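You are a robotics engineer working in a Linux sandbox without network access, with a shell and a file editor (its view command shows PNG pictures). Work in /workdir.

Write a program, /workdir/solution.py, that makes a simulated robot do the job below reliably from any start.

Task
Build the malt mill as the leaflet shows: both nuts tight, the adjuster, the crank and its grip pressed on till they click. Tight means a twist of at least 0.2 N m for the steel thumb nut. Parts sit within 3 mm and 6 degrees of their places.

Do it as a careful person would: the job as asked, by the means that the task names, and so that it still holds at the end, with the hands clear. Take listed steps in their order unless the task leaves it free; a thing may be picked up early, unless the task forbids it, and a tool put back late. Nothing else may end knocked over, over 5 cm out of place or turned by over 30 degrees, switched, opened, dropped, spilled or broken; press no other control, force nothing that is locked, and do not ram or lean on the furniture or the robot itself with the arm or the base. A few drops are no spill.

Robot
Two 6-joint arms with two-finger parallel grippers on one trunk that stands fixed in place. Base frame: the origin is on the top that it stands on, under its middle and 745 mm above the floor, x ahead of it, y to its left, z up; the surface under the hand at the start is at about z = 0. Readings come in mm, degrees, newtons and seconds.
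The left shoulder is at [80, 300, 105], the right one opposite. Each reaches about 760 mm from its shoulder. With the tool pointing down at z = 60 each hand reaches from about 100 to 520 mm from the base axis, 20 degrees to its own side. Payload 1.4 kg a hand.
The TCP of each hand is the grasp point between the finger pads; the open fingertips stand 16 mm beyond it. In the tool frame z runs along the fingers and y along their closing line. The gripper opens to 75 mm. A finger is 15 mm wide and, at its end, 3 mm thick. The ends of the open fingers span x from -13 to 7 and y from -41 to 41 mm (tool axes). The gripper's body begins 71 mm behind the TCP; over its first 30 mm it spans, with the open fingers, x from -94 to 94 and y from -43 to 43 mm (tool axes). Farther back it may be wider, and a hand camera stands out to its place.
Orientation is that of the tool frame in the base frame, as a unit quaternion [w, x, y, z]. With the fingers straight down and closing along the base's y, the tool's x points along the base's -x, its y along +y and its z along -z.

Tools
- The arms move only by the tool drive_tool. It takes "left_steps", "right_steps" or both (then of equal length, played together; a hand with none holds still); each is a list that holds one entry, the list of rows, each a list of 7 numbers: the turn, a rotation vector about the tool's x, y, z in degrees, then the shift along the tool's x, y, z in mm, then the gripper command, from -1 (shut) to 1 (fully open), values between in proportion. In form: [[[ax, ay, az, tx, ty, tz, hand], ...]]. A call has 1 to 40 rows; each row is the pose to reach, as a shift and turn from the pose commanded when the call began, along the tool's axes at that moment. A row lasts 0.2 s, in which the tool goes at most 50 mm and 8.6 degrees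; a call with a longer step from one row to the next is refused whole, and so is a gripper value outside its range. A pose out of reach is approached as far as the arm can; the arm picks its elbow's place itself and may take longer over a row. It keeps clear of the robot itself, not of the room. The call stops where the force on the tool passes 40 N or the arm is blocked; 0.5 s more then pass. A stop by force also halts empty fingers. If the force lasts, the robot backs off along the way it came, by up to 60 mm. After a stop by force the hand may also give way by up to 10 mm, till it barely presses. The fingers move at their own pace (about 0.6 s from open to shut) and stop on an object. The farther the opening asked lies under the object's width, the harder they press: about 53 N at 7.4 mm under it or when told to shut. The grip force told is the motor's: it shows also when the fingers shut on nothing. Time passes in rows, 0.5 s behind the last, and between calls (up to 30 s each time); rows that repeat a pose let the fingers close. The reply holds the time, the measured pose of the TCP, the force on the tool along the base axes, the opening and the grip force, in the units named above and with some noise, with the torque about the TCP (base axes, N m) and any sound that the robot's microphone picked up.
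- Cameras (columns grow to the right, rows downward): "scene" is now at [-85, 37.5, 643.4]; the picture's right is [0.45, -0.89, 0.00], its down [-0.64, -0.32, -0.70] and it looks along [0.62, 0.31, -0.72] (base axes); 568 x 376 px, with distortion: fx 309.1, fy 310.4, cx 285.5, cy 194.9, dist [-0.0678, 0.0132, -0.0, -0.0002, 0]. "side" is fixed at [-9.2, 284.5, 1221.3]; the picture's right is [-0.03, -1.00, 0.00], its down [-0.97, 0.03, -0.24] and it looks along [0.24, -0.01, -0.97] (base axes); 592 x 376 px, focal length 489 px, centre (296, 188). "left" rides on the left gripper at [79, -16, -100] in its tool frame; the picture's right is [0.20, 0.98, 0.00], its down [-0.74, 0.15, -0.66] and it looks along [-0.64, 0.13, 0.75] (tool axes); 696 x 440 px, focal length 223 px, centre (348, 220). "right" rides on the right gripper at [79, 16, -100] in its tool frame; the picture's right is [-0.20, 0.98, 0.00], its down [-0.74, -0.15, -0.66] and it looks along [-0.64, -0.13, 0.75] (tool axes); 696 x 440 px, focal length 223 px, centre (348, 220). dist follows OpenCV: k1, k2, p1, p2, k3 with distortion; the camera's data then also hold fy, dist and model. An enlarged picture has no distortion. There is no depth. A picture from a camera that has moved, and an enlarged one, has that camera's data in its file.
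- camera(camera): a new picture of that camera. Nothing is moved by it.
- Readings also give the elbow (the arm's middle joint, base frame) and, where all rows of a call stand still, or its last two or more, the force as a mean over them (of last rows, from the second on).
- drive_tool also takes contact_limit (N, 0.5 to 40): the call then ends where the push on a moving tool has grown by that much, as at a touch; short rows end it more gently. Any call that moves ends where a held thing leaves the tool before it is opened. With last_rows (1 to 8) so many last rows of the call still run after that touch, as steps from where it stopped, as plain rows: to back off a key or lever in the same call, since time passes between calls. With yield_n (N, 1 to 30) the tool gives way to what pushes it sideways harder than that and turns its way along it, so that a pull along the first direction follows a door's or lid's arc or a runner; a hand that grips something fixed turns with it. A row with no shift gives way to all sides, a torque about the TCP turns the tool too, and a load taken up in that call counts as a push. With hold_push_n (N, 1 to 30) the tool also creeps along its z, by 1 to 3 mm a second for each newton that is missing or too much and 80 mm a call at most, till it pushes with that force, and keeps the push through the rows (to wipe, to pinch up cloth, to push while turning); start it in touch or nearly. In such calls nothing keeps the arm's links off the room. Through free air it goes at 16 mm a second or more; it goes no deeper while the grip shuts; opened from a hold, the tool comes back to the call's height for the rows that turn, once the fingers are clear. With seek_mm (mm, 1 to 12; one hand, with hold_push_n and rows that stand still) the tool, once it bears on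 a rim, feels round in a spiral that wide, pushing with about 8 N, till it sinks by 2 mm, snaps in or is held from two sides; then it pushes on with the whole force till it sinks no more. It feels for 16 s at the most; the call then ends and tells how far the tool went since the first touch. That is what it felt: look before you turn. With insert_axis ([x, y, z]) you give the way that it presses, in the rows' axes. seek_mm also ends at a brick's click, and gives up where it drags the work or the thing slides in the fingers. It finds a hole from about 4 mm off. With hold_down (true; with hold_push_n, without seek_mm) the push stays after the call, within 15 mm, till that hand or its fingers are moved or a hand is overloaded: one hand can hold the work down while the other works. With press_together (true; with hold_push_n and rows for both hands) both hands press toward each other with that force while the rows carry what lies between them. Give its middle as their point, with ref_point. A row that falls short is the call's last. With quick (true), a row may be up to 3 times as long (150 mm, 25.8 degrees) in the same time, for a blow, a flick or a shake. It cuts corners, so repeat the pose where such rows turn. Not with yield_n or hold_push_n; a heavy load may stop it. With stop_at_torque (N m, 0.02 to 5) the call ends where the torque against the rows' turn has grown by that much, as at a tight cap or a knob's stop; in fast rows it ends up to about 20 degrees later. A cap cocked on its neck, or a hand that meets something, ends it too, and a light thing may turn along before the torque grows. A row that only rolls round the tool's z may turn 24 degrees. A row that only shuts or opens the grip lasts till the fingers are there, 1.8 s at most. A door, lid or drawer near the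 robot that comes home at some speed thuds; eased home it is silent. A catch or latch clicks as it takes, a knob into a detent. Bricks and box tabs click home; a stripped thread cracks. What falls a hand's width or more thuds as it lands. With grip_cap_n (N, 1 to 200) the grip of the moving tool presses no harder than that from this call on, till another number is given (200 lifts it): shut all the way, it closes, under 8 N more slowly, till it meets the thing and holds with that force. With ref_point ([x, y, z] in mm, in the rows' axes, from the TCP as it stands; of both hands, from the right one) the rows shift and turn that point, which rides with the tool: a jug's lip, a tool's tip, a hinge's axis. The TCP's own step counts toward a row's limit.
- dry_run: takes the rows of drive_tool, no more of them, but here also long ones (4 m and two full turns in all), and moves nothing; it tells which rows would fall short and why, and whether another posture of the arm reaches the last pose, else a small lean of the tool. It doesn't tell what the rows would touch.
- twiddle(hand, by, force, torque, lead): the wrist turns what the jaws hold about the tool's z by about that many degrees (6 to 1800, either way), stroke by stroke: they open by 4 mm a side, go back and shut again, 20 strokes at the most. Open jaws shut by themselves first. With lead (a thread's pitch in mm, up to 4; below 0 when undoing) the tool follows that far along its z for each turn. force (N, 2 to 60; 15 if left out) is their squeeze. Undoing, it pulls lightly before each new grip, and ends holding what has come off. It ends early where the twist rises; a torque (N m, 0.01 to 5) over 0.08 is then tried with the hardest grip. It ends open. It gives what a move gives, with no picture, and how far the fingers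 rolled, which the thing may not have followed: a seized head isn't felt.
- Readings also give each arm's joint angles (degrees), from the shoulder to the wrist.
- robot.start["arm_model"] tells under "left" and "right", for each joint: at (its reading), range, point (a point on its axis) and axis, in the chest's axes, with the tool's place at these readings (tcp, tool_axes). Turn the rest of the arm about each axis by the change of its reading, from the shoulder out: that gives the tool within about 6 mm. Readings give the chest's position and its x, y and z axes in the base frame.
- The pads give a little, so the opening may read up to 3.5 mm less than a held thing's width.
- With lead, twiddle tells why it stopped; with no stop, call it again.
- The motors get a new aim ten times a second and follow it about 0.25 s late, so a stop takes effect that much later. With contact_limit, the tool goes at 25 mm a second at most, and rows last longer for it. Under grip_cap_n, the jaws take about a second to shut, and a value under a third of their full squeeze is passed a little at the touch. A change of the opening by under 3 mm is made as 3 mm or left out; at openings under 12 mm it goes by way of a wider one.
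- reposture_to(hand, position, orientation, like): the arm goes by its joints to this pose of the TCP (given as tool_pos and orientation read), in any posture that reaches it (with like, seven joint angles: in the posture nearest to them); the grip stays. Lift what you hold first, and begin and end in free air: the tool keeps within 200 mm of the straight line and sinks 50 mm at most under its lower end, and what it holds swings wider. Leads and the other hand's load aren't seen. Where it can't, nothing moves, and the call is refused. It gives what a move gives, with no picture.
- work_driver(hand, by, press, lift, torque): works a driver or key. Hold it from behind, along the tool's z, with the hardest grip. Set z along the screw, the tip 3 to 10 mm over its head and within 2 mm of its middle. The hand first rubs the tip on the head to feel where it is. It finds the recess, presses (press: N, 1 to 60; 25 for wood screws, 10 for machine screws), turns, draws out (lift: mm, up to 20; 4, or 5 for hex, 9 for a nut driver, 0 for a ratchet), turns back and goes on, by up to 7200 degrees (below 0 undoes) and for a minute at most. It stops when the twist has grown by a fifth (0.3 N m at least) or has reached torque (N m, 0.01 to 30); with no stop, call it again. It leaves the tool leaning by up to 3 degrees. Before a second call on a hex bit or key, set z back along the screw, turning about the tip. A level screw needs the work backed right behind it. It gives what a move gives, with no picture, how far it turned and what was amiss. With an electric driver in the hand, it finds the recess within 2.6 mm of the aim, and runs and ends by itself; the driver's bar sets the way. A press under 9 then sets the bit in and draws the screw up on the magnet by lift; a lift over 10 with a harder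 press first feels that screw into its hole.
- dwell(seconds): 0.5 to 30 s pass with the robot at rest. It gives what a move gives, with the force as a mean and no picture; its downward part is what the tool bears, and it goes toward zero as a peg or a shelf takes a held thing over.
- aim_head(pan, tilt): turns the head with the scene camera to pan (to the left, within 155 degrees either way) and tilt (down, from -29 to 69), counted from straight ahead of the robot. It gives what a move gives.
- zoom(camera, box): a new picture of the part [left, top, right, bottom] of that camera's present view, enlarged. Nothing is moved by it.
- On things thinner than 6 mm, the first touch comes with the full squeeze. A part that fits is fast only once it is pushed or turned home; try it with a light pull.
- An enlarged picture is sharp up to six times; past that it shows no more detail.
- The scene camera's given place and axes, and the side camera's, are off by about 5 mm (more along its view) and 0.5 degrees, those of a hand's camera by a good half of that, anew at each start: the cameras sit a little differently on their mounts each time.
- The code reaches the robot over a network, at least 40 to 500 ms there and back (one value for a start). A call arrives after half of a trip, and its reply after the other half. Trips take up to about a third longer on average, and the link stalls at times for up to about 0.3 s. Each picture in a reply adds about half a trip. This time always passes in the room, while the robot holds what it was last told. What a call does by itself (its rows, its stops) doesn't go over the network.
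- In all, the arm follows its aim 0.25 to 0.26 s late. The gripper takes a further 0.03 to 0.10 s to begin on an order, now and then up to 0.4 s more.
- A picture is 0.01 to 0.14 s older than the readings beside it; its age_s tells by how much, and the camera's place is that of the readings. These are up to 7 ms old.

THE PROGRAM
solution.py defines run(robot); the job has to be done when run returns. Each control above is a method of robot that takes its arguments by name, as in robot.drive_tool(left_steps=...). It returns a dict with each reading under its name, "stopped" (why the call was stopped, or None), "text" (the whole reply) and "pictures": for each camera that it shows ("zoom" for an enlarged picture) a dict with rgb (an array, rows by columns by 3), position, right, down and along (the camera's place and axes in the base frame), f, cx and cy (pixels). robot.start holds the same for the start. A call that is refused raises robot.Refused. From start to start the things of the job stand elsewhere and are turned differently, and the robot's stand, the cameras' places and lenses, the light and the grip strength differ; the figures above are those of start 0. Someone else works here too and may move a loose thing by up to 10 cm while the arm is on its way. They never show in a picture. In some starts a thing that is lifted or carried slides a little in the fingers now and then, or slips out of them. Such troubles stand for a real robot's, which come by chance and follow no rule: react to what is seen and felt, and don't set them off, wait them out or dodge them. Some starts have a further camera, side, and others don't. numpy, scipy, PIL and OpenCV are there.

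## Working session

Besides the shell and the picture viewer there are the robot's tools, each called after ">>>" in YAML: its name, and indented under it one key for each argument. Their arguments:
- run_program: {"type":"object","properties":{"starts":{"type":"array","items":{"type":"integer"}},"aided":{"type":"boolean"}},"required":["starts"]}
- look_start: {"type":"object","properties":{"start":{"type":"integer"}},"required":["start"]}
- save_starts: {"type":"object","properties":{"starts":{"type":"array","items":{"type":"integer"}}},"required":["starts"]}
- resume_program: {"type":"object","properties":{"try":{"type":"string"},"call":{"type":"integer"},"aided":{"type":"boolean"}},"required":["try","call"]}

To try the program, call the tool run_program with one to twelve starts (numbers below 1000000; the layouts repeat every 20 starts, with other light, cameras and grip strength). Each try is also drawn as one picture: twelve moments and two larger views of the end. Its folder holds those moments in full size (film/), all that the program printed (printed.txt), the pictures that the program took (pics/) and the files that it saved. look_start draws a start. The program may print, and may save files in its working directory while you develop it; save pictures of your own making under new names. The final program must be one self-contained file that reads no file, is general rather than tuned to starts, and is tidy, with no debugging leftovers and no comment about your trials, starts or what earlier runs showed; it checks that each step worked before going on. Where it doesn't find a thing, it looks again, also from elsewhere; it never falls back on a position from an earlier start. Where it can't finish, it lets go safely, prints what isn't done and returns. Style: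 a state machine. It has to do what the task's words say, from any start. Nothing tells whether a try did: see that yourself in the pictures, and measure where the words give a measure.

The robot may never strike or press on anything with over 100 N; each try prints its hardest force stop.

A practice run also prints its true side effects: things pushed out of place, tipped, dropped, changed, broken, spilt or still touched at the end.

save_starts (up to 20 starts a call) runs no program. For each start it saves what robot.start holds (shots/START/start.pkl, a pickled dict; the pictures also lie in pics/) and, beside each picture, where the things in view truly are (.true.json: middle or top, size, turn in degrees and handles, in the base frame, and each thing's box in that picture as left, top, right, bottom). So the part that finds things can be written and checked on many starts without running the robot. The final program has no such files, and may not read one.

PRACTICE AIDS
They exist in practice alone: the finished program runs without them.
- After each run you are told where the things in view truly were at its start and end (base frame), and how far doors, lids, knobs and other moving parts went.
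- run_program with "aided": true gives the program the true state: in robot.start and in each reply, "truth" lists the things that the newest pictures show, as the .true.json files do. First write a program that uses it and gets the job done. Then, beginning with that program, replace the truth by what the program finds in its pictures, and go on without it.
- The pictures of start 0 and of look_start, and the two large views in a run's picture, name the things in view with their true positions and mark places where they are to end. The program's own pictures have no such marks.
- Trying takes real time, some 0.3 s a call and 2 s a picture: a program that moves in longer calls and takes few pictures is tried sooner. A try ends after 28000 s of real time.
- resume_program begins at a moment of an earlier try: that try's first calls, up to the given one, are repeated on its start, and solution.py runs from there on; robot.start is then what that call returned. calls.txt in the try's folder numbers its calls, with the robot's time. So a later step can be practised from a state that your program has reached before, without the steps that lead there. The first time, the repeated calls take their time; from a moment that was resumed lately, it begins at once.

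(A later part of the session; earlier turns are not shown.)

```bash
cd /workdir/runs; for s in 103 109 113; do echo == $s; awk '/^DONE 12/{f=1} f' 026_start$s/log.txt | grep -vE "^(STATE|near|sight|held|offset|mill|study|miss|shut|lifted|found|missing|search)" | sed 's/ @[0-9]*$//; s/\[0 0 0\]//; s/  */ /g' | cut -c1-130 | awk '/^go/{g=$0; n++; if(n%3==0)print; next} {if(g!="")print g; g=""; print}' | head -75; done
```

```text
== 103
DONE 12 nut 0.20 2497.80
PLAN 13 adjuster 16.10 23 33 tilt31/27 z30 tilt30/52 z172 True
go 15 (0, 0, 0) [-0.3 -3.5 0. ] [0.2 0. 2. ] 0.10 0
go 0.00 (0, 0, 0) [-0.2 -3.5 0. ] [ 0.9 -0.1 3.8] 1.90 0
go -1.00 (0, 0, 0) [-0.2 -3.5 0. ] [0.9 0. 4.8] 1.20 0
press 4.57 [-0.3 -2. 0.6] [1.8 0.7 3.2] 0
press 9.14 [ 0.4 -1. 0.7] [0. 0.7 8.5] 0
press 13.71 [ 0.2 -0.6 1.1] [ 0.2 0.7 12.9] 0
ROBOT drive_tool heard: snap
press 18.29 [ 0.4 -0.4 2. ] [ 2. 3.1 17.1] 0
press 22.86 [-0.2 0.2 0.2] [ 1.1 2.8 19.6] 0
press 27.43 [-1.2 1.1 -0.9] [ 1.5 1.4 25.6] 0
press 32.00 [-1. 1.3 -0.6] [ 0.8 3.7 28.2] 0
gauge adjuster 0.55 [-0.9 -0.8 -0. 0.8 -0.5 0.3] [5.1 0. ] #306
press 4.57 [-0.8 -0.1 0.1] [1.4 0.1 4.2] 0
press 9.14 [-0.6 -0.9 -0.1] [0.1 0.2 8.9] 0
press 13.71 [-0.8 -1.1 -0.1] [-1.1 1.3 13.1] 0
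press 18.29 [-2.2 -1.3 -0.1] [ 0. 0.3 17.3] 0
press 22.86 [-3.1 -1.1 -2.7] [-0.3 1.1 21.2] 0
press 27.43 [-3.6 -1.1 -3.4] [ 1.3 0.2 25.6] 0
gauge adjuster 0.56 [ 0.5 -1.3 0. 0.1 0.2 1.1] [3.4 0. ] #309
press 4.57 [-1.1 0.5 -0.2] [-0.6 0.1 4.4] 0
press 9.14 [-1.2 -0.1 -0.5] [-0.4 -0.6 10. ] 0
press 13.71 [-1.4 0. -0.3] [-0.9 -0.4 13.2] 0
press 18.29 [-2.2 -1.1 -1.5] [-0.5 1.1 18.9] 0
press 22.86 [-3.7 -1. -3.1] [ 0.5 0.6 21.5] 0
press 27.43 [-4. -0.6 -3.7] [ 0.1 -0.2 25.8] 0
press 32.00 [-4.1 -0.9 -3.9] [ 1.6 -0.3 31.3] 0
gauge adjuster 0.57 [ 0.8 -1.4 -0. -0.2 0.2 1.3] [5.8 0. ] #312
DONE 13 adjuster 1.29 2633.10
PLAN 14 crank 16.02 6.80 16.80 tilt-19/-115 z63 tilt-20/179 z209 True
go 21 (0, 0, 0) [ 0.3 -1.8 0. ] [ 0.7 -1.8 2.2] -0.60 0
go 11.00 (0, 0, 0) [ 0.6 -3.9 0. ] [-0.4 -0. 0.8] 0.00 0
go 1.00 (0, 0, 0) [ 0.6 -3.9 0. ] [ 0.1 -0.3 0.9] 0.50 0
press 3.00 [ 0.1 -1.4 -0.5] [-0.6 -0.3 2.3] 0
gauge crank 0.40 [-1. 2.6 -5.3 -0.4 0.1 3.3] [1.6 1.1] #326
gauge crank 0.50 [-2.7 2.5 -7. 0. -0.5 2.9] [1.6 1.2] #329
press 4.57 [-1.3 -1.5 -0.6] [-0.9 -1.2 5.6] 0
press 9.14 [-1.5 -1. 0.5] [-0.4 0.9 9.8] 0
press 13.71 [-2.7 -1.1 -2.1] [-0.5 -0.8 14. ] 0
ROBOT drive_tool heard: snap
press 18.29 [-3.2 -2.2 -3. ] [ 0.3 -1. 18.2] 0
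press 22.86 [-3.6 -3. -5. ] [ 0.8 0.2 21.5] 0
press 27.43 [-4.2 -2.4 -5.2] [-0.2 0.4 25.3] 0
press 32.00 [-4.4 -2.5 -5.3] [ 1.6 0.2 32.1] 0
gauge crank 0.57 [ 0.1 0.1 -4.9 0.9 0.2 0.6] [1.7 1.2] #332
press 4.57 [-0.8 -0.6 0.4] [0.2 0.9 6.8] 0
press 9.14 [ 0. -0.9 1.7] [ 0. 0. 10.4] 0
press 13.71 [-0.6 -1.5 -0.8] [-0.1 -0.2 13.3] 0
press 18.29 [-1.7 -0.5 -2. ] [ 0.8 -0.1 18.6] 0
press 22.86 [-2. -0.7 -3.1] [-0.4 0.7 22.7] 0
press 27.43 [-3.1 -1.9 -3.3] [ 1.4 1.2 28.1] 0
press 32.00 [-3. -1.6 -3.2] [ 0.3 1.2 31.7] 0
gauge crank 0.59 [ 0.1 0. -4.9 0.7 0.1 0.9] [1.5 1.2] #335
DONE 14 crank 0.91 2757.90
PLAN 15 grip 15.07 23 33 tilt-41/138 z26 tilt50/-18 z212 True
sway 0.65 [ 9.2 -0.7 -0. ] #347
go 39 (0, 0, 0) [0. 0. 0.] [-0.3 -1.9 2.4] -0.50 0
go 34.00 (0, 0, 0) [ 0.6 -3.3 0. ] [ 0.4 -0.2 2.4] 0.30 0
go 9.00 (0, 0, 0) [ 0.6 -3.3 0. ] [0.8 0.7 2. ] 0.30 0
go 4.00 (0, 0, 0) [ 0.6 -3.3 0. ] [0.4 0.2 1.2] 0.70 0
press 4.57 [-1.4 0. -3.9] [0. 1. 2.7] 0
press 9.14 [-2.1 2.4 -5.1] [0.3 2.6 7.5] 0
press 13.71 [-2.1 2.2 -4.5] [-0.5 1.5 11.7] 0
ROBOT drive_tool heard: snap
press 18.29 [-2.3 1.6 -4.5] [ 0.2 2.3 15.9] 0
press 22.86 [-2.3 1.6 -7.5] [ 0.6 1.4 19.3] 0
press 27.43 [-2.8 1.5 -7.5] [ 1. 2.8 26.8] 0
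press 32.00 [ -4.1 1.9 -10.6] [-0.5 2.3 30.4] 0
gauge grip 0.48 [-1.7 -0.5 -0. -0.5 0.6 -2. ] [0.7 0. ] #350
press 4.57 [-0.6 -0.6 0.1] [0.2 0. 4.6] 0
press 9.14 [-0.2 0. -0.4] [ 0.8 -0.4 9. ] 0
press 13.71 [-0.8 0.4 -1.4] [-1.2 0. 13.3] 0
gauge grip 0.34 [ 1.5 -1.6 2. -1.9 2. 0.9] [0.7 0. ] #353
press 4.57 [-0.8 0.2 0.2] [ 0.7 -0.3 4.9] 0
== 109
DONE 12 nut -0.21 2587.00
PLAN 13 adjuster 15.95 23 33 tilt31/36 z31 tilt29/54 z172 True
go 15 (0, 0, 0) [-2.5 -2.3 0. ] [-0.7 0.4 2. ] 0.30 0
go 0.00 (0, 0, 0) [-3. -2. 0.] [ 1.5 -0.2 4.1] 2.90 0
go -1.00 (0, 0, 0) [-3. -2. 0.] [ 1.3 -0.2 5. ] 2.20 0
press 4.57 [-1.8 -1.7 0.7] [0.7 0.9 4.1] 0
press 9.14 [-2. -1.6 0.8] [1. 1.8 6.9] 0
ROBOT drive_tool heard: snap
press 13.71 [-1. -1.1 0.4] [ 1.3 2.1 12.6] 0
press 18.29 [-1.1 -0.8 0.9] [ 1.9 2.1 17. ] 0
press 22.86 [-1. -0.1 -0.4] [ 1.6 1.7 20.1] 0
press 27.43 [-1.4 0.4 -0.9] [ 3. 1.7 26. ] 0
press 32.00 [-1.1 0.9 -0.6] [ 0.7 1.8 29.8] 0
gauge adjuster 0.53 [ 0.5 -0.9 0. -0.8 0.5 2.3] [3.2 0. ] #296
gauge adjuster 0.55 [ 1.1 -1.1 -0. 0.7 0.7 0.8] [2.8 0. ] #299
press 4.57 [-0.6 0.7 -0.2] [0.4 0.8 3.8] 0
press 9.14 [-1. 0.5 -0.1] [ 0.7 -0.5 10.7] 0
press 13.71 [-1.6 0.1 -0.2] [ 0.7 0.3 14.1] 0
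press 18.29 [-2.8 -0.3 0.7] [ 1.6 0.2 18.4] 0
press 22.86 [-3.9 0.5 -3. ] [ 0. -0.1 21.3] 0
press 27.43 [-4.1 -0.6 -3.5] [ 0.5 -0.4 26.3] 0
press 32.00 [-4. 0.1 -3.6] [ 0.5 -0.3 30.9] 0
gauge adjuster 0.55 [-0.1 -1.2 -0. 0.1 0.3 1.2] [2.4 0. ] #302
press 4.57 [-1.3 -0.7 -0.4] [-0.8 -0.4 4.6] 0
press 9.14 [-1.2 -0.3 -0.6] [ 2.1 -0.5 10.4] 0
press 13.71 [-1.3 -0.5 -0.6] [ 1.4 0.5 14.4] 0
press 18.29 [-2.5 -0.7 0.1] [ 0.6 -0.2 18.6] 0
press 22.86 [-3.6 -0.4 -3.5] [ 0.4 0.1 21.8] 0
press 27.43 [-3.8 -1. -3.7] [ 0.8 0.1 26.3] 0
press 32.00 [-4.2 -1. -3.8] [ 1.8 -0.8 28.6] 0
gauge adjuster 0.55 [ 1. -1.1 -0. 0.3 0.3 1.1] [3.1 0. ] #305
DONE 13 adjuster 1.09 2745.50
PLAN 14 crank 43.76 8 18 tilt1/-140 z35 tilt0/-60 z37 False
down [-2.2 -2. 2.7] -0.70
PLAN 14 crank 28.83 6.80 16.80 tilt-50/-150 z31 tilt42/-42 z53 False
replanned [ 1.7 0.3 0.4 -4.7 -0.1 5.6] 0.75
down [-2.6 -1.9 1.9] -1.50
PLAN 14 crank 14.38 6.80 16.80 tilt-23/-24 z40 tilt-19/-179 z209 True
go 21 (0, 0, 0) [-1.9 -1.2 0. ] [-1. -1. 1.3] -0.10 0
go 11.00 (0, 0, 0) [-2.7 -2.1 0. ] [-0.2 0.2 -0.2] -0.60 0
go 1.00 (0, 0, 0) [-2.7 -2.1 0. ] [0.2 0.7 1.1] -0.20 0
press 3.00 [-1.1 -0.2 -0.5] [ 0.3 -1.2 0.7] 0
gauge crank 0.48 [-1.4 0.6 3.2 0.1 -0.4 2. ] [0.7 0.6] #333
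press 4.57 [-2.7 -1. -0.3] [-0.8 -0.9 5.6] 0
press 9.14 [-2.5 -1.6 -0.2] [-0.5 0.3 8.9] 0
press 13.71 [-4.7 -1.8 -2.1] [-0.6 0.2 12.2] 0
ROBOT drive_tool heard: snap
press 18.29 [-4.2 -3.1 -3.2] [ 1.3 0.3 18.5] 0
press 22.86 [-5. -3.2 -4.8] [ 1.3 -0.6 21.2] 0
press 27.43 [-4.9 -3.4 -5.3] [ 0.2 0.1 26.1] 0
gauge crank 0.55 [ 0.3 -0.5 2. 0.5 0.8 0.6] [0.5 0.5] #336
press 4.57 [-1.2 -0.6 -0.1] [-0.7 -0.1 4.7] 0
press 9.14 [-1.2 -1.2 0.3] [-0.3 0.1 10. ] 0
press 13.71 [-3.3 -0.8 -1.3] [ 0.2 -1. 14.3] 0
press 18.29 [-3.8 -0.5 -2.6] [ 1.3 -0.8 18.3] 0
press 22.86 [-4.1 -1.3 -3.6] [-1.1 0.2 22.8] 0
gauge crank 0.53 [ 0.4 -0.5 2.1 0.5 0.7 0.5] [0.4 0.6] #339
DONE 14 crank 0.78 3021.80
PLAN 15 grip 14.11 23 33 tilt-41/165 z28 tilt49/-17 z219 True
replanned [ 0.5 -11.6 1.1 3.6 -0.5 5.8] 4.65
replanned [0.3 4.8 0.5 0.2 0.1 4.1] 5.98
sway 0.63 [-1.6 -0.4 -0. ] #352
go 39 (0, 0, 0) [0. 0. 0.] [-2.1 -1.1 1.9] 0.30 0
go 34.00 (0, 0, 0) [-2.2 -0.4 0. ] [-0.7 -0.1 2.5] 0.40 0
go 9.00 (0, 0, 0) [-2.2 -0.4 0. ] [ 0.1 -0. 2.4] -0.30 0
go 4.00 (0, 0, 0) [-2.2 -0.4 0. ] [ 0.5 -0.7 2.8] 0.30 0
press 4.57 [-4.8 2.7 -5.2] [0.4 0.9 3.2] 0
press 9.14 [-5. 3.4 -6.2] [0.6 1.7 6.8] 0
gauge grip 0.51 [-1. -0.9 3. -5.7 -0.1 -0.9] [1.7 0. ] #355
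press 4.57 [-10.6 -2.4 -20.6] [-0.4 -0.7 0.3] 0
gauge grip 0.40 [-0.2 0.1 -2. 3.2 -0. 1.1] [1.3 0. ] #358
press 4.57 [-2.4 0.3 0. ] [-0.6 -1.8 4.4] 0
press 9.14 [-2.1 -0.1 0.5] [-0.8 0.8 9.3] 0
ROBOT drive_tool heard: snap
press 13.71 [-4.6 -1.5 -2.7] [-0.4 0.2 12.9] 0
== 113
DONE 12 nut -1.18 2585.10
PLAN 13 adjuster 15.79 23 33 tilt29/-108 z31 tilt29/53 z172 True
go 10.00 (0, 0, 0) [ 0.2 -1.3 0. ] [ 0. 0.3 -0. ] 0.50 0
go -1.00 (0, 0, 0) [ 0.2 -1.3 0. ] [0.8 0.9 5.6] 3.50 0
go -1.00 (0, 0, 0) [ 0.2 -1.3 0. ] [0.8 0.9 5.6] 3.50 0
press 4.57 [-0.3 -1.1 0. ] [ 0.3 -1.7 6.9] 0
press 9.14 [-0.4 -1.8 -0.4] [-0.3 0.7 9.6] 0
ROBOT drive_tool heard: snap
press 13.71 [-0.7 -2.3 -1.4] [-0.1 -0.6 14.2] 0
press 18.29 [-0.5 -2.5 -2.1] [ 1.7 0.8 18.5] 0
press 22.86 [-0.9 -2.5 -3.9] [ 0.2 0.1 19.2] 0
press 27.43 [-1.1 -1.7 -5.4] [ 0.4 1.2 25.4] 0
press 32.00 [-2.1 -3.8 -5.5] [ 0.5 0.9 30.4] 0
gauge adjuster 0.57 [-0.8 -1. 0. 1. -0.1 0.7] [2.6 0. ] #314
press 4.57 [-0.9 -0.1 -0.2] [-0.7 0.5 5.2] 0
press 9.14 [-1.1 -1.2 -0.5] [-2. 0.5 10.6] 0
press 13.71 [-2.7 -1.4 -0.7] [ 0.7 0.4 15.2] 0
press 18.29 [-3.4 -2.1 -2.2] [ 0.6 2.1 18.8] 0
press 22.86 [-4.5 -2.4 -5.1] [ 1.1 1.7 21.4] 0
gauge adjuster 0.56 [-0. -1.2 -0. 0.4 -0.1 1. ] [3.7 0. ] #317
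press 4.57 [-1.5 -1.4 -0.3] [0.5 0.7 6.2] 0
press 9.14 [-2. -2.6 -0.7] [ 1.3 0.3 11.1] 0
press 13.71 [-2.6 -1.9 -0.9] [-0.2 -0.9 14.6] 0
press 18.29 [-3.2 -2.7 -2.5] [ 0.9 0. 17.6] 0
press 22.86 [-4.2 -2.1 -5.4] [ 1.7 0.1 20.9] 0
gauge adjuster 0.58 [ 0.1 -1.3 0. 1.4 -0.1 0.2] [3.8 0. ] #320
DONE 13 adjuster 0.19 2720.80
PLAN 14 crank 23.97 22 32 tilt10/89 z39 tilt25/-29 z44 False
TROUBLE 14 PUT_DOWN Trouble('the part cannot be left there as it is held') 
down [-0.4 -0. 3. ] 1.60
PLAN 14 crank 11.82 6.80 16.80 tilt-32/-113 z49 tilt-29/179 z209 True
TROUBLE 14 GRASP Trouble('the crank is not where it was') 
PLAN 14 crank 13.79 6.80 16.80 tilt-33/-111 z43 tilt-29/179 z213 True
go 16.00 (0, 0, 0) [-0.7 -0.6 0. ] [ 0.5 -0.1 -0.8] -0.30 0
go 1.00 (0, 0, 0) [-0.7 -0.6 0. ] [ 1.3 -0.5 1.3] 0.60 0
go 1.00 (0, 0, 0) [-0.7 -0.6 0. ] [ 1.3 -0.5 1.3] 0.60 0
press 3.00 [-0.3 -0.5 -0.3] [-0.1 0.8 2.3] 0
gauge crank 0.38 [-0.2 0.1 11.8 0.3 1.2 3.1] [0.6 0.8] #350
gauge crank 0.32 [-1.8 -0.4 7.5 1.6 -0.1 2.2] [0.7 0.8] #353
press 4.57 [-1.2 -1.9 -0.2] [-0.7 0.7 4.2] 0
ROBOT drive_tool heard: snap
press 9.14 [-2.7 -1.3 -1. ] [ 1.5 -0.6 8.6] 0
press 13.71 [-4. -2. -4.1] [ 1.1 0.3 12.9] 0
press 18.29 [-4.3 -2.9 -4.5] [ 0.5 0.7 17.3] 0
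press 22.86 [-5.5 -5.4 -7. ] [ 1.4 0.9 21.8] 0
gauge crank 0.59 [ 0.3 -0.1 4. 0.3 1. 1.3] [2.2 0.6] #356
gauge crank 0.47 [-0. -0.2 4. 0.8 1. 1.2] [2. 0.5] #359
press 4.57 [-1.3 -0.3 -0.1] [-0.2 1. 5.3] 0
press 9.14 [-1.2 -1.2 0. ] [-0.1 0.6 9.7] 0
press 13.71 [-3.2 -1.1 -3. ] [ 1. 0.6 13.9] 0
press 18.29 [-3.6 -3. -3.3] [ 1.6 1. 18. ] 0
press 22.86 [-4.4 -3.2 -5.6] [-0.3 1.5 21.7] 0
gauge crank 0.56 [-0.1 0.2 3.1 0.4 0.7 1.1] [2.1 0.6] #362
DONE 14 crank 1.10 2992.60
PLAN 15 grip 14.27 23 33 tilt-34/75 z27 tilt59/-18 z218 True
sway 0.62 [-5.9 1.4 -0. ] #374
go 34.00 (0, 0, 0) [-1.4 -0.6 0. ] [ 0.5 0.4 -1.7] 0.90 0
go 9.00 (0, 0, 0) [-1.4 -0.6 0. ] [-0.2 0.7 1.3] 0.00 0
go 4.00 (0, 0, 0) [-1.4 -0.6 0. ] [0.8 0.9 2. ] 0.40 0
press 4.57 [-1.5 2.1 -5. ] [-0.3 0.5 3.5] 0
press 9.14 [-2.1 3. -6.5] [0.7 2.1 7.1] 0
press 13.71 [-2.9 3.4 -7.2] [-0.3 1.1 10.7] 0
press 18.29 [-2.9 4.1 -7.8] [ 0.2 2.3 17.6] 0
ROBOT drive_tool heard: snap
press 22.86 [ -3. 5.1 -10.2] [ 0.1 3.9 18.7] 0
press 27.43 [ -3.8 5.1 -12.6] [ 0.1 3.5 24. ] 0
gauge grip 0.49 [-1. -0.5 1. -2.6 0.4 -1.1] [1.4 0. ] #377
press 4.57 [-0.4 1. 0.2] [-0.2 -0.7 5.9] 0
press 9.14 [-2.1 0.7 0. ] [ 0.2 -0.7 10. ] 0
press 13.71 [-2.6 0.5 -3.4] [ 0.1 0.4 13.3] 0
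gauge grip 0.37 [-0.3 -0.2 2. -3.7 1.1 2. ] [1.6 0. ] #380
gauge grip 0.30 [-0.9 -0.2 2. -3.7 1. -0.2] [1.6 0. ] #383
gauge grip 0.29 [-0.6 0.2 2. -4.1 1.6 -0. ] [1.3 0. ] #386
PLAN 15 grip 20.02 23 33 tilt-33/-173 z53 tilt69/-18 z218 True
TROUBLE 15 GRASP Trouble('the fingers do not hold the part') 
```

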